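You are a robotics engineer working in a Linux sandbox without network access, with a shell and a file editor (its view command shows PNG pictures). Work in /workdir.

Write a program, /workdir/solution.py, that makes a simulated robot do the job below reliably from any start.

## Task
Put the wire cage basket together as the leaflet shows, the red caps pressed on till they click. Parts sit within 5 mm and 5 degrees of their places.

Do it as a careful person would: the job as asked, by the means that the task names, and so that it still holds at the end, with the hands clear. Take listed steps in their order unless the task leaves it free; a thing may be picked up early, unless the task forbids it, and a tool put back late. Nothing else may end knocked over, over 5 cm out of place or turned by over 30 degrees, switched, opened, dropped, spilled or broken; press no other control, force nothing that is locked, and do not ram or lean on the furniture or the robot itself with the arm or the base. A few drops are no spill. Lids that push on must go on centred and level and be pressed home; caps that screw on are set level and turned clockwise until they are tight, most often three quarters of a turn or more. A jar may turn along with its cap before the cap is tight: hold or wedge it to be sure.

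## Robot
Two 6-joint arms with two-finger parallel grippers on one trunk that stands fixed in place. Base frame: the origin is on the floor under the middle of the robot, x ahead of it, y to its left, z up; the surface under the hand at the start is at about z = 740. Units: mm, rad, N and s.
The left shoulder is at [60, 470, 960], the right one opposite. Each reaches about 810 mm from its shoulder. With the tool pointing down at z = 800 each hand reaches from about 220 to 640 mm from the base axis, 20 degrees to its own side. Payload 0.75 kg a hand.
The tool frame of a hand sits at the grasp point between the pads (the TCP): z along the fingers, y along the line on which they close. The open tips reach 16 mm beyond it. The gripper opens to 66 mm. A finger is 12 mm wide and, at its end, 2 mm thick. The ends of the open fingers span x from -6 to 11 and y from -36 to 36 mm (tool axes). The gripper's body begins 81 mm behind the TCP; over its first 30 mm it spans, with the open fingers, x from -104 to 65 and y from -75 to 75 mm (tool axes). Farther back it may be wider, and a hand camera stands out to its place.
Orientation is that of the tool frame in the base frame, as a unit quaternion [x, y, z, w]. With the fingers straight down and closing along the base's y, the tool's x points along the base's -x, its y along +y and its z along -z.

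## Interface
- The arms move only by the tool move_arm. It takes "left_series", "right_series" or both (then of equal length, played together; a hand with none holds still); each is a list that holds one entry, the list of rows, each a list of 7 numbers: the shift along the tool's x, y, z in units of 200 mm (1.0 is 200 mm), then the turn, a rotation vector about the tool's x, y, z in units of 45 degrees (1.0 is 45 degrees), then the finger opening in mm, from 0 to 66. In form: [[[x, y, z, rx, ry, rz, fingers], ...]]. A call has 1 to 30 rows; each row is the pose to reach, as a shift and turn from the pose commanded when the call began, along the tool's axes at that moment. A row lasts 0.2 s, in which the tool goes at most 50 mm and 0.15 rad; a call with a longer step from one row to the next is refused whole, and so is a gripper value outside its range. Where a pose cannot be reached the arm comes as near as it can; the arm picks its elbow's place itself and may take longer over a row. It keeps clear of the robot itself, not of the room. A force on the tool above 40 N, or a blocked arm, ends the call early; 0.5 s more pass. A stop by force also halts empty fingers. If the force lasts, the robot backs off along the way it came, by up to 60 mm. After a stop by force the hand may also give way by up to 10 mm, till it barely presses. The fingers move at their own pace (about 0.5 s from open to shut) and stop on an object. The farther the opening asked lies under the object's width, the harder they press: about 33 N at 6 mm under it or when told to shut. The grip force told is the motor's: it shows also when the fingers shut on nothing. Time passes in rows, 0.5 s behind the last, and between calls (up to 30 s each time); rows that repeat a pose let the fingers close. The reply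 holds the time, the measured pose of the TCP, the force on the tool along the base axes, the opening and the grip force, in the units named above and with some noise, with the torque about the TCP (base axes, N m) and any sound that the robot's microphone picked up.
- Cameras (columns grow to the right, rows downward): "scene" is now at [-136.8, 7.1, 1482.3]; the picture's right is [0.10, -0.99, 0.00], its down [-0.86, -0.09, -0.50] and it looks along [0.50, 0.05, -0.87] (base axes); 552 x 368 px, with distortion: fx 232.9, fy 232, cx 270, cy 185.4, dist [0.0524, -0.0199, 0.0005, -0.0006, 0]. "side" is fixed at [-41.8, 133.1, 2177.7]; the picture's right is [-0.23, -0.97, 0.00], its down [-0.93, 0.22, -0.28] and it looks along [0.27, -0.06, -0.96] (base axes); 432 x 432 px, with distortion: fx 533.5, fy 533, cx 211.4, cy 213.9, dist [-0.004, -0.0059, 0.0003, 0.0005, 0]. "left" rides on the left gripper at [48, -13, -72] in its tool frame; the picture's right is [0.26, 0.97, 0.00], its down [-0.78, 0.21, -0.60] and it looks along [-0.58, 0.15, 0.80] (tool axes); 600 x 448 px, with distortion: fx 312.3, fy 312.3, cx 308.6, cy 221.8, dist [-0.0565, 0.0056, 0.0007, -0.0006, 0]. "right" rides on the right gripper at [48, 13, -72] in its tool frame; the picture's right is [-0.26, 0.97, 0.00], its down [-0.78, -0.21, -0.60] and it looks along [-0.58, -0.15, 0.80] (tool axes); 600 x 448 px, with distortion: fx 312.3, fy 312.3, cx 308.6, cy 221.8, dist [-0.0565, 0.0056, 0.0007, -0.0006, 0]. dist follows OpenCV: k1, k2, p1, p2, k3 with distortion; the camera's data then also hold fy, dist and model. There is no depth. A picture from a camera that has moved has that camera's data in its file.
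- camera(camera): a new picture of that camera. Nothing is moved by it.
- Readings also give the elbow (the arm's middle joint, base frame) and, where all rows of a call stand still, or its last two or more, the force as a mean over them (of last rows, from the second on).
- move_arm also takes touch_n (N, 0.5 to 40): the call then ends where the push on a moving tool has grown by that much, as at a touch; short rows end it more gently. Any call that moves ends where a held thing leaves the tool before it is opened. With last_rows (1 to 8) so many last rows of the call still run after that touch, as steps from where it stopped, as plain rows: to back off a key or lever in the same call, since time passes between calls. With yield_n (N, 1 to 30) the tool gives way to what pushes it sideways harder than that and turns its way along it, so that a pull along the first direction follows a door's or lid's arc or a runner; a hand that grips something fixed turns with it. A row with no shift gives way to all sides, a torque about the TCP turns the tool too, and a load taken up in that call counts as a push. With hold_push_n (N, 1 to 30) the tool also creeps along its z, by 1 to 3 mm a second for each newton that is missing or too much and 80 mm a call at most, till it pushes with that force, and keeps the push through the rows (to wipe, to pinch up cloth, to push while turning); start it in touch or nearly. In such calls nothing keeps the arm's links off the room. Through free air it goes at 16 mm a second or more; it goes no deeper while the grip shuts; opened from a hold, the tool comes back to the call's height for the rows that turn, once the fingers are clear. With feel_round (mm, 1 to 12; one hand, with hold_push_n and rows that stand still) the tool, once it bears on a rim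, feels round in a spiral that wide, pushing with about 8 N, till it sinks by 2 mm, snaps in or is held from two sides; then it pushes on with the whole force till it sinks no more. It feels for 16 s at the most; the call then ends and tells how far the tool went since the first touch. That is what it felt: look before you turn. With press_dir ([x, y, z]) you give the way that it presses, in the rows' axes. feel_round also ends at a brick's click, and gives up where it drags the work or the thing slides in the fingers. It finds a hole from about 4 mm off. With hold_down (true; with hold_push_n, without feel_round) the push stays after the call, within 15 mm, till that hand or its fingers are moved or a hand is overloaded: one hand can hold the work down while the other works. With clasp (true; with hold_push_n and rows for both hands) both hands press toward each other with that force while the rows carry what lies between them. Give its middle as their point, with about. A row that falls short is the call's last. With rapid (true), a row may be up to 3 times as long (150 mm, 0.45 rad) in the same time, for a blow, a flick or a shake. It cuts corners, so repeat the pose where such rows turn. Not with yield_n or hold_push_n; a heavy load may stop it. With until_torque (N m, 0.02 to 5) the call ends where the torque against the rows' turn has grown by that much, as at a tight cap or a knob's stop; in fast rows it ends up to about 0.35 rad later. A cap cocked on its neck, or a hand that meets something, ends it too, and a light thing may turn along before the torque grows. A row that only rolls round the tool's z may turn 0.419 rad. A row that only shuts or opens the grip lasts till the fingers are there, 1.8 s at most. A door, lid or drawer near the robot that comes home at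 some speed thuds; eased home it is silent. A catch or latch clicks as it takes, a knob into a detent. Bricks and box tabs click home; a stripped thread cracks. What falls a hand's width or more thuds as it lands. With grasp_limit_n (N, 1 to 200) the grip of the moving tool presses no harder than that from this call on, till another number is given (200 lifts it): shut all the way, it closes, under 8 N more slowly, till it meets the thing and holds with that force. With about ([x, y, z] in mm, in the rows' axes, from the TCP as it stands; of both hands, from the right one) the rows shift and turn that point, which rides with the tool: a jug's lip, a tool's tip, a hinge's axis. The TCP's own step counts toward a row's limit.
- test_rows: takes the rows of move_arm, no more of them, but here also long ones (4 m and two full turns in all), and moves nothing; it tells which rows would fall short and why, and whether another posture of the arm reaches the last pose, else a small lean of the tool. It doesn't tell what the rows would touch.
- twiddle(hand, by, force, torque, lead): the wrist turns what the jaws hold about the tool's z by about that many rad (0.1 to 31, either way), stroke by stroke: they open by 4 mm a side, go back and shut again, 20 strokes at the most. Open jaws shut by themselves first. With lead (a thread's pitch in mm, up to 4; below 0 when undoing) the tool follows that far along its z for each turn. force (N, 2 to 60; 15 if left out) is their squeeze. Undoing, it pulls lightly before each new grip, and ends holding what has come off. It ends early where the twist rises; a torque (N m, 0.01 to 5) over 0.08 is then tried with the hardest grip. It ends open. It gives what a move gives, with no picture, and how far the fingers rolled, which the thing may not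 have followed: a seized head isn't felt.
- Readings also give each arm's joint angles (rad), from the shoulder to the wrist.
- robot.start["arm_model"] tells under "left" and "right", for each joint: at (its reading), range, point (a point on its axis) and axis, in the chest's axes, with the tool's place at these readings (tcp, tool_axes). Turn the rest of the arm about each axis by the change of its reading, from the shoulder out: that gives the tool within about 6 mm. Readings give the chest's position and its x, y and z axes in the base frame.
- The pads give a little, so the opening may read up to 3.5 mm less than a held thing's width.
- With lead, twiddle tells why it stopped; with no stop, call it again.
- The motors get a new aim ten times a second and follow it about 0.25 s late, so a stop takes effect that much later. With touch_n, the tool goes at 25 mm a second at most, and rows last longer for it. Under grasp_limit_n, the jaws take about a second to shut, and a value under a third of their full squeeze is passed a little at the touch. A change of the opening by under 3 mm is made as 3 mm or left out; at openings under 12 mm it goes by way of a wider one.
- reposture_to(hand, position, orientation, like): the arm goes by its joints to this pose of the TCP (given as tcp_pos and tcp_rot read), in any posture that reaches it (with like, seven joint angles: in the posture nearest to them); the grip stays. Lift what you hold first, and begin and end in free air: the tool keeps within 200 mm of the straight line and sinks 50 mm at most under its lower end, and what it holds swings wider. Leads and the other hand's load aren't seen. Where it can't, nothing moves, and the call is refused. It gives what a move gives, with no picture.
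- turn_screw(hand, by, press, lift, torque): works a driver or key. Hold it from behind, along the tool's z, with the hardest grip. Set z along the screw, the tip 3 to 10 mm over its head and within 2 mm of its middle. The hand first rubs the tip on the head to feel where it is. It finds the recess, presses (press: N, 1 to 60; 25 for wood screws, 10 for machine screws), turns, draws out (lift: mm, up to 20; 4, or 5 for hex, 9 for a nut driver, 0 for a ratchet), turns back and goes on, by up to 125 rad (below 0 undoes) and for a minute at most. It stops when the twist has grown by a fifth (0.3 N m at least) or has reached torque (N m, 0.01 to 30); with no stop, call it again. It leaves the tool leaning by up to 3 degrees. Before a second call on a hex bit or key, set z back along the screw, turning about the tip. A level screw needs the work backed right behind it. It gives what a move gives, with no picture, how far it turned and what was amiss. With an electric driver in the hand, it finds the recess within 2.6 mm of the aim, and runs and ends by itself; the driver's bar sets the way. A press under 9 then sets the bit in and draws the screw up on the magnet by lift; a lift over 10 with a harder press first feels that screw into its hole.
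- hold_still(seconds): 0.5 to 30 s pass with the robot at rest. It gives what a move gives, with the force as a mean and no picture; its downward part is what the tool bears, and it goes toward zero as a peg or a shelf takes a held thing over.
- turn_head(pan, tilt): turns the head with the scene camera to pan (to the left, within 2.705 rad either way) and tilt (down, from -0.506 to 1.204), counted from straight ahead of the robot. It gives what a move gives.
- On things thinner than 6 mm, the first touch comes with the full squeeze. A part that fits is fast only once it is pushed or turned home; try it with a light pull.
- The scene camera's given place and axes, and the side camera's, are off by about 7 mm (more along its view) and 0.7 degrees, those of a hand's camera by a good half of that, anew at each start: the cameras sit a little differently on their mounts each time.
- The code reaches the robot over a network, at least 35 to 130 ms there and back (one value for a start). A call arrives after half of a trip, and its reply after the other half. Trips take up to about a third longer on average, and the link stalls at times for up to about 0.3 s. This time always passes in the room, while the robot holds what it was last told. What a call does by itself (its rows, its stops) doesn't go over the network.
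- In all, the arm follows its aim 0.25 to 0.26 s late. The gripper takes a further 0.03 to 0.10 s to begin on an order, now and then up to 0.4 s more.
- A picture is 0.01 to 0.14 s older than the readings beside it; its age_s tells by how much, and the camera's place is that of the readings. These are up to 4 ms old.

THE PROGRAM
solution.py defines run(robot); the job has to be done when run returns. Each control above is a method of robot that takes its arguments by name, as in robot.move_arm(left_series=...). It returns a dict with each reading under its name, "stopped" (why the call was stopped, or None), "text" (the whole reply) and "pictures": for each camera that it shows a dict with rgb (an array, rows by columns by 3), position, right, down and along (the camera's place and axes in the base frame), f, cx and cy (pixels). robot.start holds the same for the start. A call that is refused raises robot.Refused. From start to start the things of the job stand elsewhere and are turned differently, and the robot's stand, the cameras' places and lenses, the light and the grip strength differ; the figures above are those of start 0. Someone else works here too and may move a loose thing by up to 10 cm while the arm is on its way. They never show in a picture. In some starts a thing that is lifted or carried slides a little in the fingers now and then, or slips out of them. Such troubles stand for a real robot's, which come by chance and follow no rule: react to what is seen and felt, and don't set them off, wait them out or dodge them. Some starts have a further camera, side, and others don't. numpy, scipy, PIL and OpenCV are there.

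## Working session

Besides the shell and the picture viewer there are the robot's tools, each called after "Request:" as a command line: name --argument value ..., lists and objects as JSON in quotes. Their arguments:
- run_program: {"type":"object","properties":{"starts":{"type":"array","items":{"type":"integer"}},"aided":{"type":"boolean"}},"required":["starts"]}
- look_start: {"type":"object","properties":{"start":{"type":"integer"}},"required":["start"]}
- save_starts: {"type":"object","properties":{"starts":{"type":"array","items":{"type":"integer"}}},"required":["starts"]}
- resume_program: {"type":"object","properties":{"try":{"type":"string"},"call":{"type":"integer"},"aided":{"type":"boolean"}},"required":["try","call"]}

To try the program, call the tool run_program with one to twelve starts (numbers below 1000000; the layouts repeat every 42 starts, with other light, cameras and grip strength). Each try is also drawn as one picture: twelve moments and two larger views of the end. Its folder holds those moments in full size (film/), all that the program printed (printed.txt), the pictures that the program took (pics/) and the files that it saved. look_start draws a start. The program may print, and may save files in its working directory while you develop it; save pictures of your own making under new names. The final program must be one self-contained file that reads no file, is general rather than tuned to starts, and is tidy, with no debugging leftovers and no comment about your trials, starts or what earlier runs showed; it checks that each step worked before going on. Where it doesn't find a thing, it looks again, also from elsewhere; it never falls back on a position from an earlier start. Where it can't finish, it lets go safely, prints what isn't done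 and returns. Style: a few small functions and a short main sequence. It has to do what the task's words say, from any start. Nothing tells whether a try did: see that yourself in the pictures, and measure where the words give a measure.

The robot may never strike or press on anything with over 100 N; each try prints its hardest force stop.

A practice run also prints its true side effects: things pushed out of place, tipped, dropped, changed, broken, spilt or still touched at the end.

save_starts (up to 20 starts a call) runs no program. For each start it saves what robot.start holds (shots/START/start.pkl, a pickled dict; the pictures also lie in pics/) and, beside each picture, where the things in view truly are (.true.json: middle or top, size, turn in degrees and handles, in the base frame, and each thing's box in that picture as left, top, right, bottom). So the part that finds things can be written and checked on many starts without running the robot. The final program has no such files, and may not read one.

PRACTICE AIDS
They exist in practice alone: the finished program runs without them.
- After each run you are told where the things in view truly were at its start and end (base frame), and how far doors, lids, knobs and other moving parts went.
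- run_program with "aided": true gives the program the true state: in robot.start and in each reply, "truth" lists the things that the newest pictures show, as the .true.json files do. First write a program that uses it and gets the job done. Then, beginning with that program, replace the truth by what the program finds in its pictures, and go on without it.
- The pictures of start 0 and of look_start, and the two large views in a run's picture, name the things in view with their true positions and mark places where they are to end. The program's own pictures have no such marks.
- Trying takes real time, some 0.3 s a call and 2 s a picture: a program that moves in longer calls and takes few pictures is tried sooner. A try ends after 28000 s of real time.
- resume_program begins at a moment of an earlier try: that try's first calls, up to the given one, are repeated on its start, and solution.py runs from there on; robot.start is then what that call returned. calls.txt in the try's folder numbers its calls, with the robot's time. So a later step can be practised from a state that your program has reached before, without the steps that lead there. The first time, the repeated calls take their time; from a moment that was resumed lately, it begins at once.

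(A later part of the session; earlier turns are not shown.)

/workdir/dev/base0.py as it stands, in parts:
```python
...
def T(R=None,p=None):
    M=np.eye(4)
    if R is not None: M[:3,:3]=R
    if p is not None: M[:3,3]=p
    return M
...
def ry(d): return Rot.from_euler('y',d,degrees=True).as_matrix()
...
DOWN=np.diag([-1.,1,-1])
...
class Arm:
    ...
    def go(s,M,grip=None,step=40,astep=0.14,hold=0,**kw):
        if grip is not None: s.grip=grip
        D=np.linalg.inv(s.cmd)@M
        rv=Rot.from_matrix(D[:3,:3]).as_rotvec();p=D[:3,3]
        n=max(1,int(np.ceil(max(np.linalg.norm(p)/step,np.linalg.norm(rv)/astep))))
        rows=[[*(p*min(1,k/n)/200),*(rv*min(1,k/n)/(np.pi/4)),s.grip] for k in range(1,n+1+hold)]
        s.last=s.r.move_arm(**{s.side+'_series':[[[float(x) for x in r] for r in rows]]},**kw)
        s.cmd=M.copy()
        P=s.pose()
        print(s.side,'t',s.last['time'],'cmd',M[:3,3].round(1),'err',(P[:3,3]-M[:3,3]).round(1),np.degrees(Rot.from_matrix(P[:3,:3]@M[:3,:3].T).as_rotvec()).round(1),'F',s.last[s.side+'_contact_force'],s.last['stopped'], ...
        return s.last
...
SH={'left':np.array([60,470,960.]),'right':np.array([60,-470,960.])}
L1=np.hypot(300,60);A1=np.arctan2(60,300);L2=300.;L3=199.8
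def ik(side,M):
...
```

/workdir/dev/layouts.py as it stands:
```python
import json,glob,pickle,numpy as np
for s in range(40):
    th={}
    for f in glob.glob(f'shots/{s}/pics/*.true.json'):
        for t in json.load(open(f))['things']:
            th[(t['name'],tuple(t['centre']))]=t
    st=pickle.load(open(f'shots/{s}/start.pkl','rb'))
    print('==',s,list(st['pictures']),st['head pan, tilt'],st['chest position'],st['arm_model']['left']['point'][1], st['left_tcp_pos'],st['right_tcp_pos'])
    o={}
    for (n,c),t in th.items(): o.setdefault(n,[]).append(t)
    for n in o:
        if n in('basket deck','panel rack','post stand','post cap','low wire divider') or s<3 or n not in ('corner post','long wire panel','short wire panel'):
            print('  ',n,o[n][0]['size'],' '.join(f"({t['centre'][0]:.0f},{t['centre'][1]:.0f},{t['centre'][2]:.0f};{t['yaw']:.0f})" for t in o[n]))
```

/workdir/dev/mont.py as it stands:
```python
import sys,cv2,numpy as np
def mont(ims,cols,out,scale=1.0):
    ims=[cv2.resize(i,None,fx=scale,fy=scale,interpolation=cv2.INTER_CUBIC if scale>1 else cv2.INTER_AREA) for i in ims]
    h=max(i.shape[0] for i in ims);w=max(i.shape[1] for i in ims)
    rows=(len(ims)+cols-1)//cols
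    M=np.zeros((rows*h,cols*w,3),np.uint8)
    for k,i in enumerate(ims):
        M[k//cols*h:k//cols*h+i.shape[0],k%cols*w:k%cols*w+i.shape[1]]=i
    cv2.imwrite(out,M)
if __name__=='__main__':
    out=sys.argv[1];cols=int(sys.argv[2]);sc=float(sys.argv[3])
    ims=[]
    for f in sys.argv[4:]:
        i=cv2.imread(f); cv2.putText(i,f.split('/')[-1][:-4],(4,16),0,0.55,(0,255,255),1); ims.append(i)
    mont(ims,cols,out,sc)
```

View /workdir/pics/m.png

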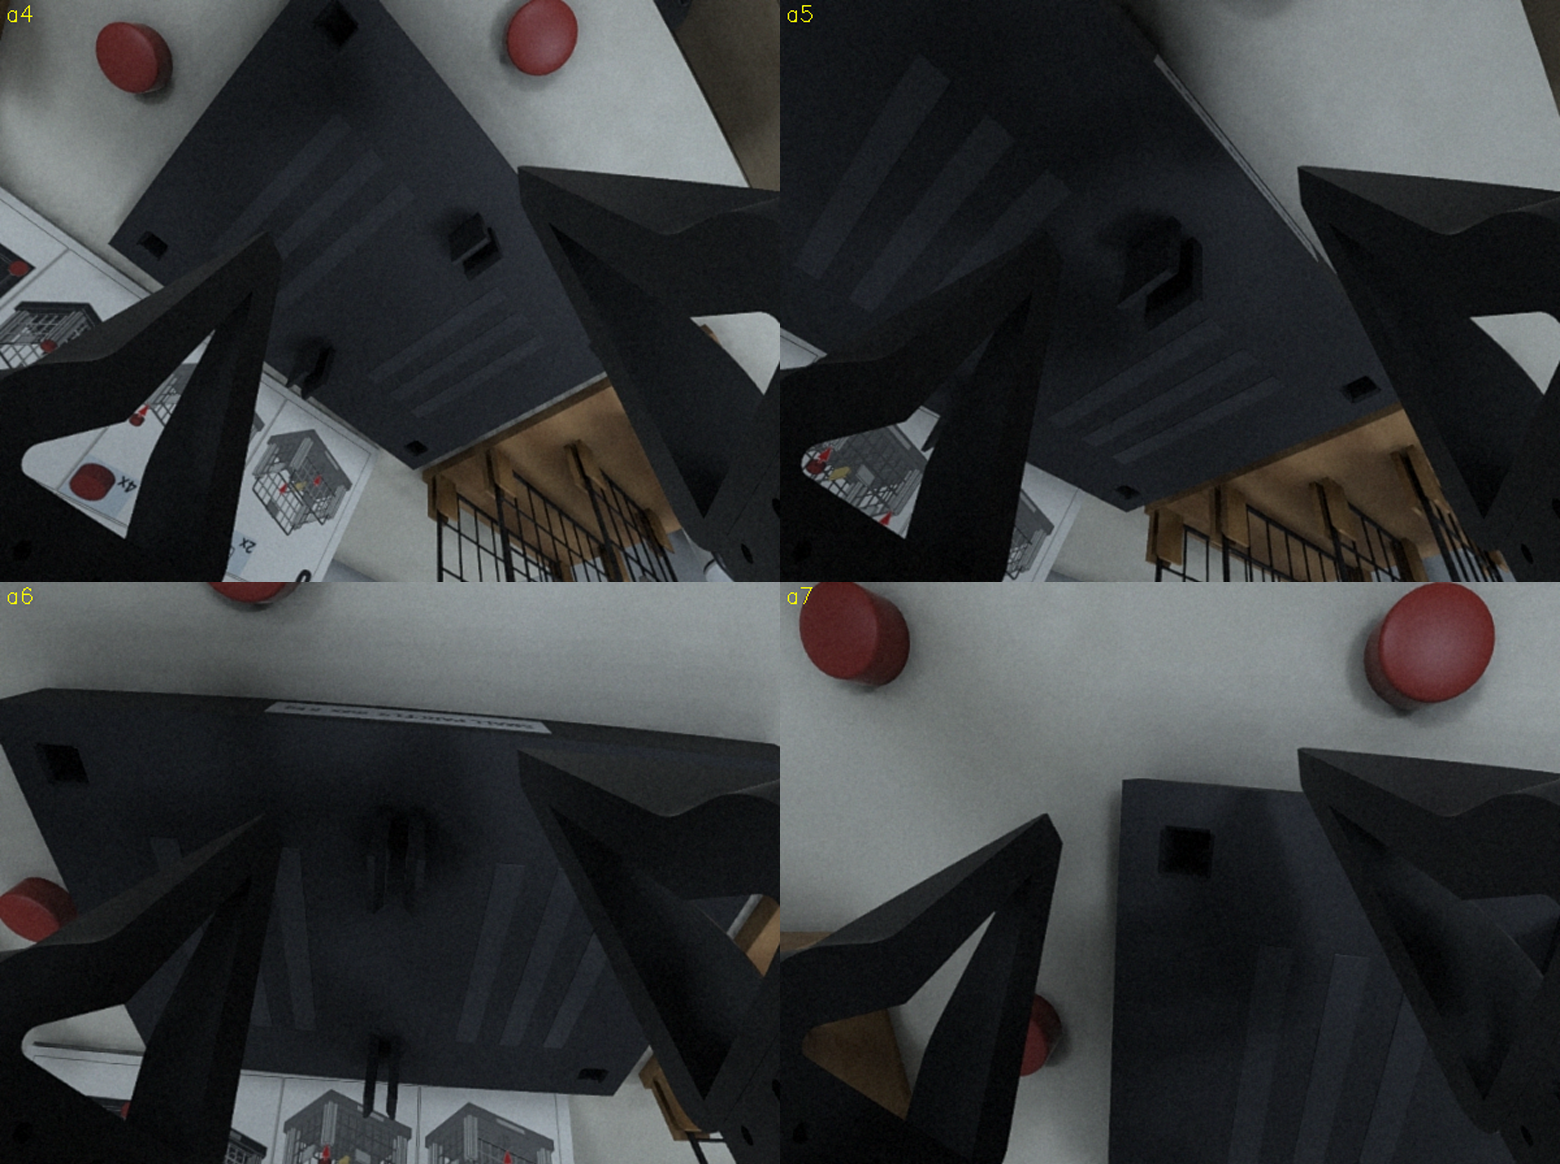

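View /workdir/pics/m2.png

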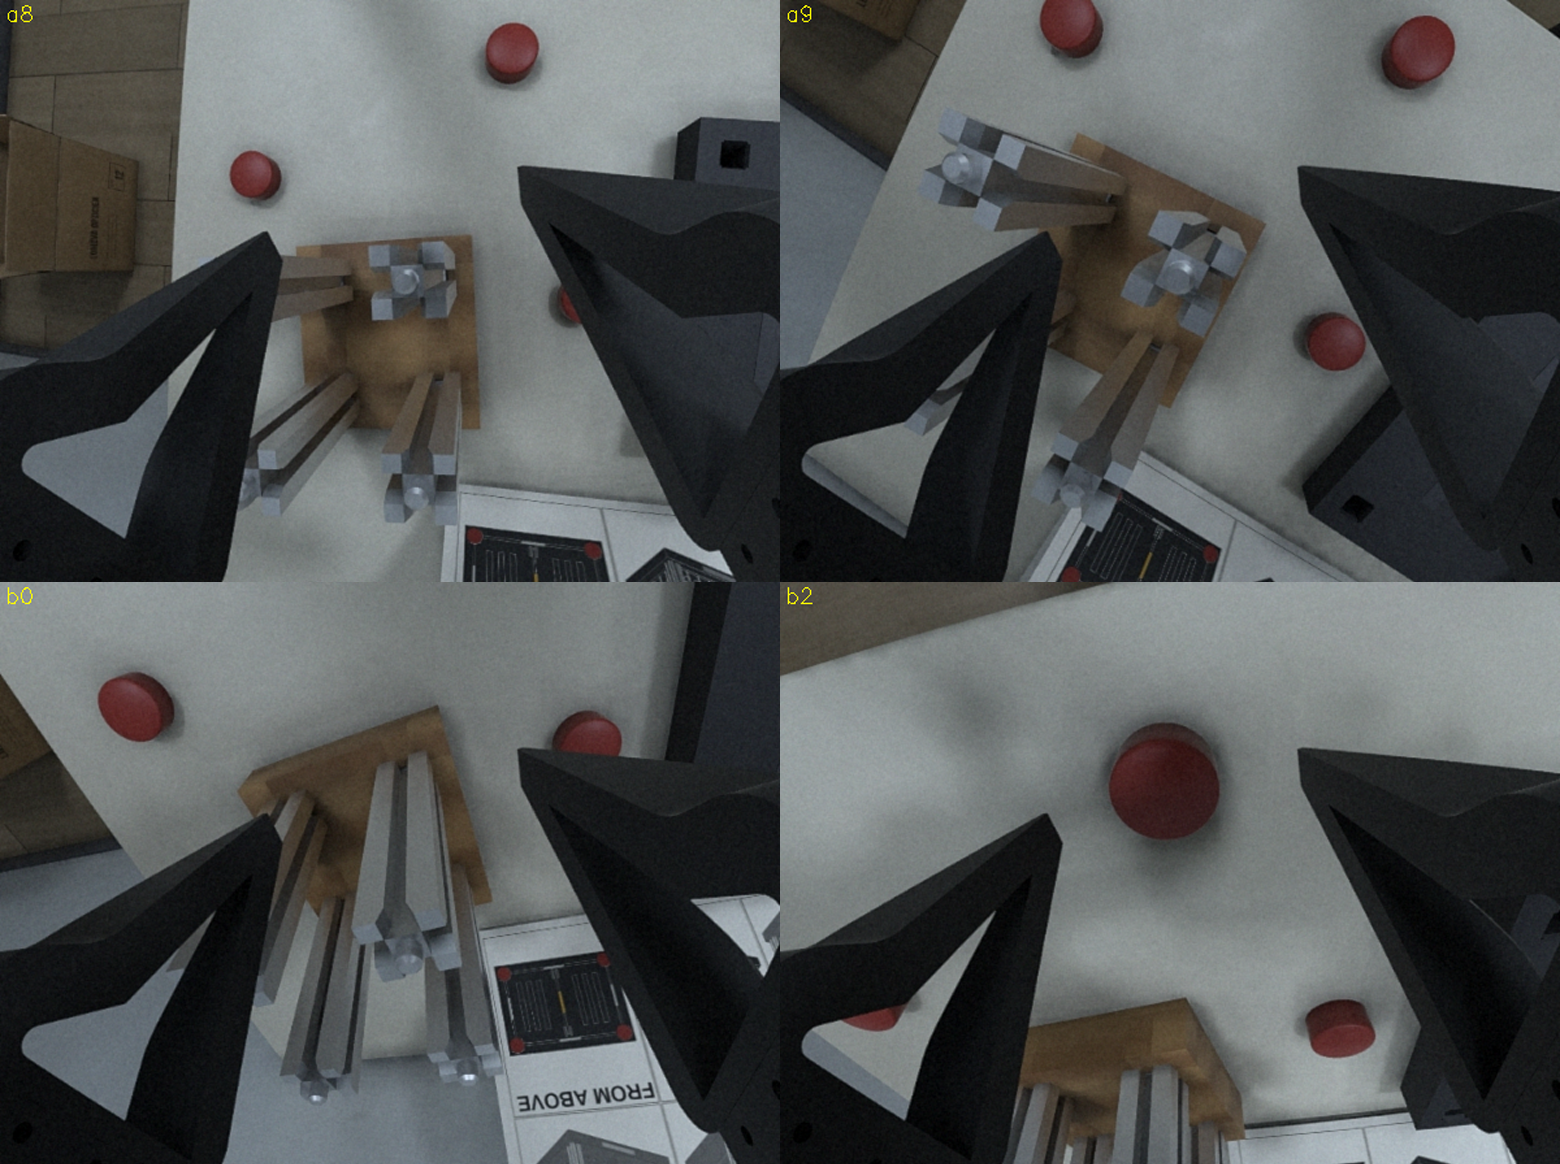

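View /workdir/pics/m3.png

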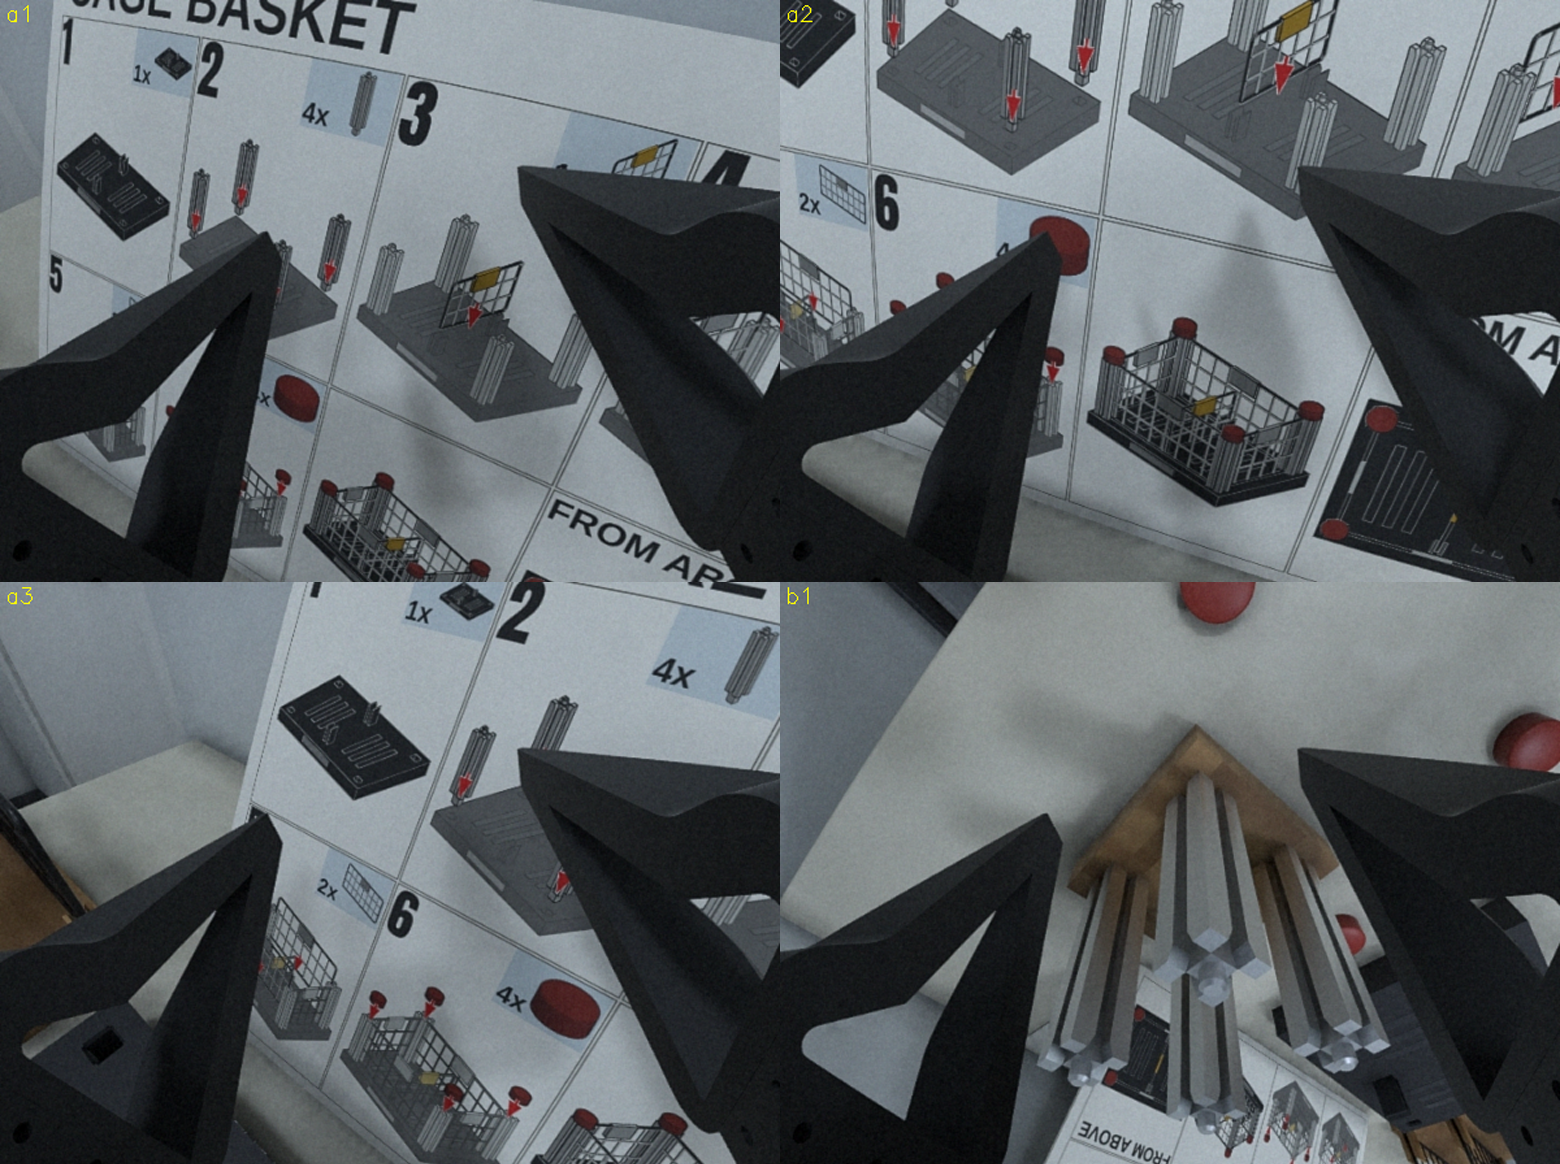

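```bash
cd /workdir
cat > dev/ex3.py <<'E'
def fk(side,q):
    s=1 if side=='right' else -1
    R1=Rot.from_euler('ZY',[s*q[0],q[1]+A1]).as_matrix();R3=Rot.from_euler('ZY',[s*q[0],q[1]+q[2]]).as_matrix()
    R=R3@Rot.from_euler('ZYZ',[s*q[3],q[4],s*q[5]]).as_matrix()
    return T(R,SH[side]+R1[:,2]*L1+R3[:,2]*L2+R[:,2]*L3)
def run(robot):
    import io,contextlib
    L=Arm(robot,'left');R=Arm(robot,'right')
    D=[]
    rng=np.random.default_rng(0)
    with contextlib.redirect_stdout(io.StringIO()):
      for a in (L,R):
        for q0 in ([0.2,0,1.6,0,1.3,0.3],[0.3,0.7,0.6,0.3,1.0,-1],[0,0.3,1.5,-0.6,0.5,1]):
            q0=np.array(q0);M=fk(a.side,q0)
            a.last=robot.reposture_to(hand=a.side,position=M[:3,3].tolist(),orientation=Rot.from_matrix(M[:3,:3]).as_quat().tolist(),like=np.insert(q0,2,0).tolist());a.cmd=M
            D.append((a.side,'repo',q0,a.last))
            for k in range(8):
                q=q0+rng.choice([-1,1],6)*rng.uniform(0.03,0.08,6)
                a.go(fk(a.side,q));D.append((a.side,'go',q,a.last))
                a.go(fk(a.side,q),hold=3);D.append((a.side,'hold',q,a.last))
                if k==7:
                    for i in range(3): D.append((a.side,'still',q,robot.hold_still(seconds=3)))
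    pickle.dump(D,open('joints.pkl','wb'))
    R.go(T(DOWN,[340,-330,1000]),grip=0)
    R.go(T(DOWN,[390,-340,770]))
    for x in (420,430,440): R.go(T(DOWN,[x,-340,770]),step=5)
    R.go(T(DOWN,[340,-340,780]))
    R.go(T(DOWN,[340,-200,900]))
    R.go(T(DOWN,[520,-180,930]))
    R.go(T(ry(-20)@DOWN,[525,-175,770]))
    for y in (-150,-130,-110): R.go(T(ry(-20)@DOWN,[525,y,770]),step=5)
    R.go(T(ry(-20)@DOWN,[525,-130,900]))
    L.go(T(DOWN,[250,326,950]),grip=0)
    L.go(T(ry(-25)@DOWN,[255,326,850]))
    L.go(T(ry(-25)@DOWN,[255,326,758]))
    for x in (275,285,295): L.go(T(ry(-25)@DOWN,[x,326,758]),step=5)
    L.go(T(ry(-25)@DOWN,[255,326,800]))
    L.go(T(DOWN,[250,326,950]),grip=0)
E
cat dev/base0.py dev/ex3.py > solution.py
```

```text
(no output)
```

Request:
run_program --starts '[0]' --aided true

```text
start 0: the program ran to its end; ended at 227 s after 141 calls; force stops 0; side effects: none; picture: runs/006_start0/film.png
truly, at the start (base frame, mm): basket deck middle [438.0, 8.0, 774.0], turned -90.0 degrees; corner post middle [518.0, -288.0, 825.0], turned -82.0 degrees; corner post middle [527.0, -359.0, 825.0], turned -82.0 degrees; corner post middle [438.0, -298.0, 825.0], turned -82.0 degrees; corner post middle [448.0, -370.0, 825.0], turned -82.0 degrees; long wire panel middle [561.0, 325.0, 813.0], turned -90.0 degrees; long wire panel middle [496.0, 325.0, 813.0], turned -90.0 degrees; short wire panel middle [431.0, 326.0, 813.0], turned -90.0 degrees; short wire panel middle [366.0, 326.0, 813.0], turned -90.0 degrees; low wire divider middle [301.0, 326.0, 800.0], turned -90.0 degrees; post cap middle [446.0, -193.0, 749.0], turned 41.0 degrees; post cap middle [278.0, -258.0, 749.0], turned 125.0 degrees; post cap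 middle [277.0, -46.0, 749.0], turned -138.0 degrees; post cap middle [372.0, -446.0, 749.0], turned 6.0 degrees; panel rack middle [430.0, 326.0, 765.0], turned -90.0 degrees; post stand middle [483.0, -329.0, 755.0], turned -82.0 degrees
truly, at the end (base frame, mm): basket deck middle [440.0, 19.0, 774.0], turned -87.0 degrees; corner post middle [553.0, -290.0, 825.0], turned -86.0 degrees; corner post middle [559.0, -361.0, 825.0], turned -86.0 degrees; corner post middle [474.0, -295.0, 825.0], turned -87.0 degrees; corner post middle [479.0, -367.0, 825.0], turned -85.0 degrees; long wire panel middle [561.0, 325.0, 813.0], turned -90.0 degrees; long wire panel middle [496.0, 325.0, 813.0], turned -90.0 degrees; short wire panel middle [431.0, 326.0, 813.0], turned -90.0 degrees; short wire panel middle [366.0, 326.0, 813.0], turned -90.0 degrees; low wire divider middle [301.0, 326.0, 800.0], turned -90.0 degrees; post cap middle [446.0, -193.0, 749.0], turned 41.0 degrees; post cap middle [278.0, -258.0, 749.0], turned 125.0 degrees; post cap middle [277.0, -46.0, 749.0], turned -138.0 degrees; post cap middle [372.0, -446.0, 749.0], turned 6.0 degrees; leaflet middle [684.0, -63.0, 873.0], turned -88.0 degrees; post stand middle [516.0, -328.0, 755.0], turned -86.0 degrees
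truly, parts that move: light switch rocker turns from -7 (shut) to 7 (open) degrees: 7 at the start, 7 to 7 on the way, 7 at the end; door lever turns from 0 (shut) to 40 (open) degrees: -0 at the start, -0 to -0 on the way, -0 at the end
right t 198.3 cmd [ 340. -330. 1000.] err [ 1.4  0.9 -3.1] [-0.3  0.3 -0.3] F [2.7, 1.6, 0.9] None []
right t 200.1 cmd [ 390. -340.  770.] err [-0.3 -1.3  0.9] [0.  0.  0.1] F [0.8, 0.3, 1.4] None []
right t 201.9 cmd [ 420. -340.  770.] err [-8.5  1.5 -4.1] [-0.5  0.8  0.9] F [-8.2, -1.5, 2.6] None []
right t 202.9 cmd [ 430. -340.  770.] err [-8.4  1.3 -4. ] [-0.5  0.9  0.7] F [-7.6, -1.0, 3.6] None []
right t 203.9 cmd [ 440. -340.  770.] err [-7.6  1.5 -4.5] [-0.3  0.8  0.7] F [-7.4, -1.1, 3.9] None []
right t 205.1 cmd [ 340. -340.  780.] err [-2.7 -1.6 -7.6] [-0.7  1.1  0.1] F [3.8, 0.2, -3.0] None []
right t 206.7 cmd [ 340. -200.  900.] err [-2.4 -4.1 -8.4] [-1.   0.8  0.2] F [-1.0, -1.7, -1.7] None []
right t 208.3 cmd [ 520. -180.  930.] err [-6.2 -5.5 -7.3] [-0.6  0.9 -0.1] F [-6.5, -4.1, -0.4] None []
right t 209.9 cmd [ 525. -175.  770.] err [-1.5 -1.3 -4.3] [ 0.   1.  -0.2] F [0.7, 0.4, 1.5] None []
right t 211.4 cmd [ 525. -150.  770.] err [-2.4 -9.3 -7.7] [-1.   1.  -0.4] F [-7.1, -7.1, 3.2] None []
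right t 212.8 cmd [ 525. -130.  770.] err [  7.3 -23.   -5.2] [-1.5  0.8 -1.3] F [-9.5, -13.5, 10.0] None []
right t 214.2 cmd [ 525. -110.  770.] err [ 16.  -31.4  -2.7] [-1.7  0.5 -2.2] F [-9.8, -16.1, 11.8] None []
right t 215.6 cmd [ 525. -130.  900.] err [ -6.9  -2.3 -25.7] [-1.9  1.9  0. ] F [1.5, 0.9, -2.9] None []
left t 218.6 cmd [250. 326. 950.] err [ 1.2  3.2 -4.4] [ 0.7  0.3 -0.1] F [3.1, -2.9, -1.5] None []
left t 220.0 cmd [255. 326. 850.] err [-0.9  1.5 -0.6] [-0.1  0.5  0.9] F [0.0, -0.2, 1.5] None []
left t 221.0 cmd [255. 326. 758.] err [-0.3  0.5 40.3] [ 0.1 -0.1  0.6] F [1.1, -0.5, 1.6] None []
left t 222.6 cmd [275. 326. 758.] err [-3.6  2.8 39.8] [ 0.6  0.2 -0.1] F [-2.7, 1.5, 0.2] None []
left t 223.6 cmd [285. 326. 758.] err [-4.2  3.1 38.9] [0.6 0.3 0.1] F [-2.7, 1.9, 2.0] None []
left t 224.6 cmd [295. 326. 758.] err [-3.5  3.4 39.1] [0.6 0.2 0. ] F [-2.7, 1.8, 1.5] None []
left t 225.6 cmd [255. 326. 800.] err [-0.3 -0.1 39.2] [ 0.5  0.2 -0.1] F [2.1, -2.3, -2.1] None []
left t 227.0 cmd [250. 326. 950.] err [-4.3  0.  35.5] [ 0.8  0.5 -0.2] F [-2.1, 1.1, -2.3] None []
```

```bash
cd /workdir; cat > dev/j1.py <<'E'
import sys,glob;sys.path.insert(0,'dev')
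exec(open('dev/base0.py').read());exec(open('dev/ex3.py').read())
np.set_printoptions(suppress=True,linewidth=200,precision=2)
D=pickle.load(open(sorted(glob.glob('runs/*/joints.pkl'))[-1],'rb'))
def jac(side,q):
    M=fk(side,q);J=np.zeros((6,6))
    for i in range(6):
        d=q.copy();d[i]+=1e-6;N=fk(side,d)
        J[:3,i]=(N[:3,3]-M[:3,3])/1e-6/1000;J[3:,i]=Rot.from_matrix(N[:3,:3]@M[:3,:3].T).as_rotvec()/1e-6
    return J
pq=None;E=[];TT=[]
for n,(side,k,q,r) in enumerate(D):
    m=np.delete(r[side+'_joint angles'],2)
    tau=jac(side,m).T@np.r_[r[side+'_contact_force'],r[side+'_wrist_torque']]
    if 20<=n<40: print(side[0],k[:2],r['time'],((m-pq)*1000).round() if pq is not None else '',((m-q)*1000).round(),tau)
    pq=m;E.append(m-q);TT.append(tau)
E=np.array(E);TT=np.array(TT)
for sl in(slice(0,60),slice(60,120)):
  for j in range(6):
    p=np.polyfit(E[sl,j],TT[sl,j],1);print(j,p,np.std(TT[sl,j]-np.polyval(p,E[sl,j])).round(3),(np.percentile(E[sl,j],[5,95])*1000))
E
python3 dev/j1.py
```

```text
l re 33.7 [   55.   629. -1053.   331.  -342. -1369.] [-2. 16.  0. -7. 16.  3.] [ 0.25  0.77  1.84 -0.17  1.76 -0.06]
l go 35.0 [-50. -48. -50.  79. -72. -75.] [-1. 29. 30. -5. -3. -4.] [ 0.02  1.55  0.75 -0.17  0.02 -0.05]
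l ho 36.4 [ 0.  0. -7.  0.  0.  0.] [-1. 29. 23. -5. -3. -4.] [-0.27  0.83  0.42 -0.18 -0.01 -0.05]
l go 37.2 [  0.  -1.   0.   7.  25. 131.] [-1. 34.  9.  2.  5. -7.] [ 0.14  1.37  0.32 -0.04 -0.43 -0.01]
l ho 38.6 [ 0.  0. -2.  0.  1.  0.] [-1. 34.  7.  2.  6. -7.] [ 0.25  1.48  0.56 -0.06 -0.19 -0.04]
l go 40.2 [ 126.  115.  155.  -44.   98. -132.] [  1.   3.  18.  -2. -11.   1.] [1.06 0.41 1.08 0.23 0.96 0.03]
l ho 41.6 [0. 2. 0. 0. 5. 0.] [ 1.  5. 18. -2. -6.  1.] [ 0.39  0.49  1.34 -0.02  1.2   0.01]
l go 43.0 [-147.   14. -136.  -96. -111.   -6.] [-3. 22.  3. -4. 14. -2.] [ 0.07  0.64  1.1  -0.03  1.01 -0.  ]
l ho 44.4 [ 0.  1. -5.  2. -4.  0.] [-3. 23. -2. -2. 10. -2.] [-0.04  1.27  1.88 -0.14  1.54 -0.01]
l go 45.6 [ 105. -129.   93.  120.  -16.  150.] [ 1. 36. 17. -7. -2. -5.] [-0.04  0.66 -0.16 -0.07 -0.58 -0.03]
l ho 47.0 [ 0. -2.  0.  2.  2.  0.] [ 1. 34. 17. -5. -0. -5.] [ 0.06  1.2  -0.07 -0.06 -0.74 -0.04]
l go 48.0 [ -82.    9.  -89.   -2.   81. -122.] [ -3.  29.  37.   3. -18.  -9.] [ 0.19  1.42  0.47 -0.02 -0.29  0.03]
l ho 49.4 [0. 0. 0. 0. 1. 0.] [ -3.  29.  37.   3. -17.  -9.] [-0.9   1.3   0.18 -0.28 -0.63 -0.  ]
l go 50.6 [   7.  101.  -25. -141.  -66.   13.] [  1.  19.  -8. -10.  18.   6.] [-0.18  0.75  1.71 -0.08  1.7   0.01]
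l ho 52.0 [ 0.  2. -3. -2.  0.  0.] [  1.  21. -11. -12.  18.   6.] [0.39 0.74 1.72 0.05 1.72 0.05]
l go 53.0 [ -30. -105.   45.  135.   91.   66.] [  5.  23.  34.  -7. -21.  -9.] [-0.83 -0.6  -2.   -0.08 -2.19 -0.05]
l ho 54.4 [-2.  0.  0.  3.  7.  2.] [  3.  23.  34.  -4. -14.  -7.] [ 0.21  1.1  -0.15 -0.03 -0.86 -0.04]
l st 58.0 [ 0. -1.  0.  0.  0.  0.] [  3.  22.  34.  -4. -14.  -7.] [-0.17  1.13  0.09 -0.12 -0.59 -0.01]
l st 61.6 [ 0. -2. -2.  0.  0.  0.] [  3.  20.  32.  -4. -14.  -7.] [-0.68  0.06 -0.76 -0.15 -1.03 -0.01]
l st 65.2 [0. 0. 0. 0. 1. 0.] [  3.  20.  32.  -4. -13.  -7.] [-0.02  0.09 -0.44 -0.02 -0.62 -0.02]
0 [1.56 0.  ] 0.354 [-4.42  4.02]
1 [49.88 -0.6 ] 0.626 [ 4.92 35.03]
2 [16.05 -0.03] 1.046 [-8.34 33.63]
3 [ 5.07 -0.02] 0.117 [-6.9  10.33]
4 [27.4  -0.09] 0.729 [-14.54  18.02]
5 [1.83 0.  ] 0.028 [-11.87   5.24]
0 [8.66 0.06] 0.33 [-6.4   3.87]
1 [23.35 -0.01] 0.64 [-0.35 38.89]
2 [47.18 -0.22] 0.968 [-10.29  32.28]
3 [ 2.38 -0.01] 0.103 [-5.24 12.44]
4 [-15.13   0.09] 0.84 [-11.7   16.04]
5 [0.44 0.01] 0.035 [-13.19   5.56]
```

```bash
cd /workdir; cat > dev/j2.py <<'E'
import sys,glob;sys.path.insert(0,'dev')
exec(open('dev/base0.py').read());exec(open('dev/ex3.py').read())
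np.set_printoptions(suppress=True,linewidth=200,precision=2)
D=pickle.load(open(sorted(glob.glob('runs/*/joints.pkl'))[-1],'rb'))
for b in range(6):
    B=D[20*b:20*b+20];side=B[0][0]
    print(side,B[0][2],(np.delete(B[0][3][side+'_joint angles'],2)-B[0][2])*1000)
    H=[x for x in B if x[1] in('repo','hold')]
    m=np.array([np.delete(x[3][side+'_joint angles'],2) for x in H]);q=np.array([x[2] for x in H])
    d=np.diff(m,axis=0);e=(m-q)[1:]*1000
    for j in range(6): print('   ',j,'+',e[d[:,j]>0.015,j].round(),'-',e[d[:,j]<-0.015,j].round())
E
python3 dev/j2.py
```

```text
left [0.2 0.  1.6 0.  1.3 0.3] [ 2. 26.  0. -2.  6.  2.]
    0 + [ 1. -2. -4. -3.] - [-3. -0.  4.]
    1 + [6. 5. 8. 9.] - [22. 27. 29. 32.]
    2 + [-2. -1. -5. -6.  1.] - [16.  8.]
    3 + [-4. -3.] - [ 2.  5. -0.]
    4 + [-5. -2. -2.] - [ 9. 18.  7.  7.]
    5 + [-11.   1.  -4.] - [ 5. -7. -5. -0.]
left [ 0.3  0.7  0.6  0.3  1.  -1. ] [-2. 16.  0. -7. 16.  3.]
    0 + [1. 1.] - [-1. -3. -3.  3.]
    1 + [ 5. 23. 21.] - [29. 34. 23.]
    2 + [18. 17. 34.] - [ 23.  -2.  37. -11.]
    3 + [-5. -5. -4.] - [ -2.  -2. -12.]
    4 + [  6.  -6. -17. -14.] - [-3. 10. 18.]
    5 + [-7. -5. -7.] - [-4.  1. -9.]
left [ 0.   0.3  1.5 -0.6  0.5  1. ] [  0.  35.   1.  12.   1. -14.]
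    0 + [ 2. -4.  1.] - [0. 3. 1.]
    1 + [11.  9.] - [30. 33. 32.]
    2 + [ 1.  1. -3.] - [16. 15. 10.  8.]
    3 + [ 6. -3.  8.  0.] - [ 5. 11. 10.]
    4 + [ 2. -2.  2.] - [ 5.  8. 11.]
    5 + [ -2. -17.  -8.] - [-4. -6.  1.]
right [0.2 0.  1.6 0.  1.3 0.3] [ 2. 30. -3.  0.  9.  5.]
    0 + [-1. -5. -5.] - [-1. -2.]
    1 + [10.  1.  6.] - [23. 18. 23.]
    2 + [-1. 11. 10.] - [ 5. 18. 21. 11.]
    3 + [-2. -2.  1.] - [1. 2.]
    4 + [ 3.  0. -6. -6.] - [ 6.  5. -1.  4.]
    5 + [ -1.  -4. -10. -10.] - [ -1. -10.  -6.]
right [ 0.3  0.7  0.6  0.3  1.  -1. ] [-3.  9. 14. -5.  9.  5.]
    0 + [-2.  1.  3.] - [-3. -0. -2.]
    1 + [12. -6. -0.] - [36. 47. 35.]
    2 + [-0. 41.  3. 32.] - [ 17. -16.  19.]
    3 + [ 1.  4. -5.] - [6. 2.]
    4 + [ 16. -15. -12.] - [8. 9. 2.]
    5 + [-10.  -3.] - [-6.  3. -5.  2.]
right [ 0.   0.3  1.5 -0.6  0.5  1. ] [ 2. 39. -4.  8. 11. -5.]
    0 + [ 1. -3. -1.] - [ 4. -8.]
    1 + [10. 11. 11.] - [38. 37. 25.]
    2 + [-10.] - [18.]
    3 + [ 9. -1. -2. 10.] - [12. -1.  7.]
    4 + [ 1. -0.  1. -7.  1.] - [16.  6.  3.]
    5 + [-11.   6.   1. -28.  -1.] - [-10.  -6.  -9.]
```

```bash
cd /workdir; cat > dev/reach.py <<'E'
import json,glob,pickle,numpy as np
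SH={'L':np.array([60,470,960.]),'R':np.array([60,-470,960.])}
def things(s):
    th={}
    for f in glob.glob(f'shots/{s}/pics/*.true.json'):
        for t in json.load(open(f))['things']: th[(t['name'],tuple(t['centre']))]=t
    o={}
    for (n,c),t in th.items(): o.setdefault(n,[]).append(t)
    return o
def mint(a,p,zs,heads,D=594,tm=91):
    for t in range(0,tm,5):
        for h in heads:
            d=np.array([np.sin(np.radians(t))*np.cos(np.radians(h)),np.sin(np.radians(t))*np.sin(np.radians(h)),-np.cos(np.radians(t))])
            if all(np.linalg.norm(np.r_[p,z]-200*d-SH[a])<D for z in zs): return t
    return 99
def row(c,yaw):
    R=np.array([[np.cos(np.radians(yaw)),-np.sin(np.radians(yaw))],[np.sin(np.radians(yaw)),np.cos(np.radians(yaw))]])
    H=[c+R@[a,b] for a in(-130,130) for b in(-90,90)];H.sort(key=lambda p:p[1])
    ax=[yaw+k*90 for k in range(4)];al=range(0,360,10)
    f=lambda p,z,h:'%2d/%2d'%(mint('L',p,z,h),mint('R',p,z,h))
    S=sorted([c+R@[a,0] for a in(-130,130)],key=lambda p:p[1]);Lg=sorted([c+R@[0,a] for a in(-90,90)],key=lambda p:p[0])
    return ' '.join(['P']+[f(p,[875,910],ax) for p in H]+['D',f(c,[855,905],[yaw+90,yaw-90]),'S']+[f(p,[880,1015],[yaw+90,yaw-90]) for p in S]+['L']+[f(p,[880,1015],[yaw,yaw+180]) for p in Lg]+['W']+[f(p,[890,1025],al) for p in S+Lg]+['C']+[f(p,[905,925],al) for p in H]).replace('99','--')
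if __name__=='__main__':
  for s in range(40):
    o=things(s);d=o['basket deck'][0]
    print('%2d'%s,'%3d %4d %4d'%(*d['centre'][:2],d['yaw']),row(np.array(d['centre'][:2]),d['yaw']))
E
python3 dev/reach.py
cat > dev/topv.py <<'E'
import pickle,cv2,numpy as np,sys
sys.path.insert(0,'dev');from mont import mont
ims=[]
for s in [0,2,10,14,17,22,26,28,29,33,36,39]:
    p=pickle.load(open(f'shots/{s}/start.pkl','rb'))['pictures']['scene']
    X,Y=np.meshgrid(np.arange(950,100,-3.),np.arange(700,-700,-3.),indexing='ij')
    P=np.stack([X,Y,X*0+740],-1).reshape(-1,3)-p['position']
    C=P@np.array([p['right'],p['down'],p['along']]).T
    uv=cv2.projectPoints(C,np.zeros(3),np.zeros(3),np.array([[p['f'],0,p['cx']],[0,p['fy'],p['cy']],[0,0,1]]),p['dist'])[0].reshape(*X.shape,2).astype('f')
    im=cv2.remap(p['rgb'][:,:,::-1],uv[...,0],uv[...,1],cv2.INTER_CUBIC).copy()
    for x in range(200,950,100): cv2.putText(im,str(x),(0,int((950-x)/3)+3),0,.3,(0,255,255));cv2.line(im,(230,int((950-x)/3)),(236,int((950-x)/3)),(0,255,255))
    cv2.putText(im,str(s),(430,20),0,.6,(0,255,255))
    ims.append(im)
mont(ims,3,'pics/m.png')
E
python3 dev/topv.py
```

```text
 0 438    8  -90 P 30/ 0 --/ 5  0/35  0/-- D 10/20 S --/ 0  0/-- L  5/10 50/55 W 50/ 0  0/55  5/10 35/40 C 25/ 0 60/ 5  0/30  5/65
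 1 456   74  -88 P 15/ 0 65/30  0/60  0/-- D  0/55 S 65/20  0/-- L  0/30 40/-- W 35/15  0/80  0/25 25/60 C 15/ 0 45/25  0/50  0/--
 2 508  -69  167 P --/20 40/ 0 --/--  0/15 D --/10 S --/60 30/ 5 L --/ 0 40/-- W --/45 20/ 5 70/ 0 35/40 C --/15 30/ 0 65/55  0/15
 3 430  -25  -90 P 35/ 0 --/ 0  0/25  5/-- D 25/ 5 S --/ 0  0/-- L 15/ 0 55/45 W 55/ 0  0/45 15/ 0 40/30 C 35/ 0 70/ 0  0/20  5/50
 4 430  -25  -90 P 35/ 0 --/ 0  0/25  5/-- D 25/ 5 S --/ 0  0/-- L 15/ 0 55/45 W 55/ 0  0/45 15/ 0 40/30 C 35/ 0 70/ 0  0/20  5/50
 5 459   65  101 P 25/ 0 60/30  0/50  0/-- D  0/40 S --/20  0/-- L  0/25 35/-- W 40/20  0/70  0/20 25/60 C 25/ 0 50/30  0/40  0/--
 6 452   75   18 P 10/ 0 45/60  0/25  0/-- D  0/55 S  0/15 35/-- L  0/-- 85/30 W  0/15 30/80  0/55 30/25 C 10/ 0 40/50  0/20  0/--
 7 473   75  -90 P 15/ 0 --/30  0/65  0/-- D  0/65 S 65/20  0/-- L  0/35 50/-- W 40/15  0/--  0/30 30/60 C 15/ 0 50/25  0/55  0/--
 8 538  -18  -87 P 65/ 0 --/30  0/45 35/-- D 55/35 S --/15 20/-- L 35/25 --/-- W 85/15 20/65 30/20 65/55 C 50/ 0 --/30  0/35 30/--
 9 442  -69  -94 P --/ 0 50/ 0 25/60  0/15 D 45/ 0 S --/ 0 15/70 L 25/ 0 --/35 W 70/ 0 10/35 25/ 0 55/25 C --/ 0 45/ 0 20/45  0/15
10 594  -53  -83 P --/ 0 --/40 10/50 65/-- D --/35 S --/25 45/-- L 55/35 --/-- W --/25 35/65 45/20 --/70 C --/ 0 --/40 10/35 45/--
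11 468  -23  -90 P 45/ 0 --/10  0/30 15/-- D 30/15 S --/ 0  5/-- L 20/ 5 75/60 W 65/ 0  5/50 20/ 5 50/40 C 40/ 0 --/10  0/25 15/60
12 464  -25   88 P --/ 5 40/ 0 20/--  0/30 D 30/15 S --/ 0  5/-- L 20/ 5 80/55 W 60/ 0  5/50 15/ 5 50/35 C --/ 5 40/ 0 15/60  0/25
13 466   61  -92 P --/25 20/ 0  0/--  0/60 D  5/55 S 65/15  0/-- L  0/30 50/85 W 40/10  0/80  0/25 35/55 C 50/20 15/ 0  5/--  0/50
14 589   55  -87 P 55/10 --/65  0/-- 35/-- D 40/-- S --/45 20/-- L 30/60 --/-- W 70/40 20/-- 25/40 60/-- C 40/10 --/55  0/75 30/--
15 406   16   -1 P --/20  5/ 0 10/--  0/15 D  0/10 S 55/60  0/ 0 L 60/ 0  0/-- W 35/40  0/ 5 30/ 0  0/40 C 45/15  5/ 0 10/55  0/15
16 434  -58   93 P 50/ 0 --/ 0  0/10 15/65 D 45/ 0 S --/ 0  5/60 L 25/ 0 65/40 W 70/ 0  5/35 20/ 0 50/25 C 45/ 0 --/ 0  0/10 10/45
17 521  122  -89 P 15/10 --/65  0/--  5/-- D  5/-- S 55/50  0/-- L  0/55 65/-- W 40/35  0/--  0/45 35/-- C 15/10 50/45  0/-- 10/--
18 486   71  -90 P 20/ 0 --/35  0/70  5/-- D  5/70 S 70/25  0/-- L  0/35 55/-- W 40/20  0/--  0/30 35/65 C 20/ 0 50/25  0/55  5/--
19 524    2  -90 P 50/ 0 --/30  0/50 25/-- D 40/40 S --/15 15/-- L 25/25 --/-- W 70/15 15/70 20/20 55/55 C 40/ 0 --/25  0/40 25/--
20 461  -63  -89 P 55/ 0 --/ 0  0/15 25/-- D 55/ 0 S --/ 0 15/65 L 30/ 0 --/50 W 80/ 0 10/40 25/ 0 55/30 C 50/ 0 --/ 0  0/15 20/50
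21 443   26    8 P 15/ 0 80/35  0/15 15/-- D  5/25 S  0/ 5 50/-- L  0/80 --/15 W  0/ 5 40/55  0/45 40/10 C 15/ 0 50/30  0/15 10/75
22 522  142  -95 P 55/--  5/15 10/--  0/-- D  0/-- S 40/60  0/-- L  0/60 80/-- W 30/35  0/--  0/55 35/-- C 45/45  5/15 10/--  0/--
23 481   -3  -91 P --/15 40/ 0 15/--  0/40 D 25/25 S --/ 5  5/-- L 15/15 80/70 W 60/ 5  5/60 15/15 45/45 C 80/15 35/ 0 15/75  0/35
24 506   95  -94 P --/45 15/ 0 10/--  0/-- D  5/-- S 55/35  0/-- L  0/45 75/-- W 40/25  0/--  0/40 35/75 C 50/35 15/ 0 10/--  0/85
25 494  -41  -95 P --/10 55/ 0 30/--  0/35 D 45/20 S --/ 0 20/-- L 30/10 --/60 W 75/ 0 15/50 25/10 60/40 C --/10 45/ 0 30/65  0/30
26 554  -16  -87 P 70/ 0 --/35  0/50 40/-- D 60/40 S --/20 25/-- L 35/30 --/-- W --/20 20/70 30/20 70/60 C 55/ 0 --/30  0/40 30/--
27 469   65  -93 P --/25 15/ 0  5/--  0/60 D  0/65 S 65/15  0/-- L  0/30 55/-- W 40/15  0/85  0/30 35/55 C 50/20 15/ 0  5/--  0/55
28 452 -105  -90 P 80/ 0 --/ 0  0/ 5 35/55 D --/ 0 S --/ 0 25/45 L 35/ 0 --/35 W --/ 0 20/30 35/ 0 65/20 C 65/ 0 --/ 0  0/ 5 25/35
29 430  125  -90 P  0/ 0 40/35  0/--  0/-- D  0/-- S 30/30  0/-- L  0/40 20/-- W 20/20  0/--  0/35 15/65 C  0/ 0 30/25  0/70  0/--
30 534   94  -89 P 25/ 5 --/60  0/-- 15/-- D 15/-- S 75/40  0/-- L  5/50 85/-- W 45/35  5/--  5/45 40/-- C 20/ 5 60/45  0/85 15/--
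31 497    5  -83 P 45/ 0 --/25  0/40 15/-- D 35/30 S --/15  5/-- L 20/20 65/-- W 65/15  5/60 20/15 45/55 C 40/ 0 --/25  0/35 10/--
32 419   27   92 P 20/ 0 65/ 5  0/35  0/-- D  0/20 S --/ 0  0/-- L  0/10 35/55 W 40/ 0  0/55  0/10 30/40 C 20/ 0 50/ 5  0/35  0/65
33 493 -105  -91 P --/ 0 --/ 0 50/--  0/15 D --/ 0 S --/ 0 35/55 L 45/ 0 --/50 W --/ 0 25/35 40/ 0 80/30 C --/ 5 75/ 0 35/45  0/10
34 451   29  -88 P 25/ 0 --/15  0/40  0/-- D 10/30 S --/ 5  0/-- L  5/15 50/70 W 45/ 5  0/60  5/15 35/45 C 25/ 0 55/15  0/35  0/85
35 515    4  -89 P 45/ 0 --/25  0/50 25/-- D 35/35 S --/15 10/-- L 20/25 --/-- W 65/15 10/65 20/20 55/55 C 40/ 0 --/25  0/40 20/--
36 567  -17 -101 P --/30 80/ 0 50/--  0/65 D 50/60 S --/20 35/-- L 45/30 --/-- W 80/15 30/90 30/30 80/60 C --/25 45/ 0 45/--  0/55
37 407   64  -87 P 10/ 0 45/15  0/45  0/-- D  0/35 S 65/ 5  0/-- L  0/20 25/65 W 30/ 5  0/65  0/20 20/45 C 10/ 0 35/10  0/40  0/--
38 496  -17  -90 P 50/ 0 --/15  0/35 25/-- D 35/25 S --/ 5 10/-- L 25/15 --/80 W 70/ 5 10/55 20/15 55/45 C 40/ 0 --/15  0/35 20/75
39 444  -80   -3 P --/ 5 35/ 0 50/60  0/ 0 D 40/ 0 S --/50 20/ 0 L --/ 0 30/40 W 70/30 20/ 0 65/ 0 20/25 C --/ 5 35/ 0 40/40  0/ 0
```

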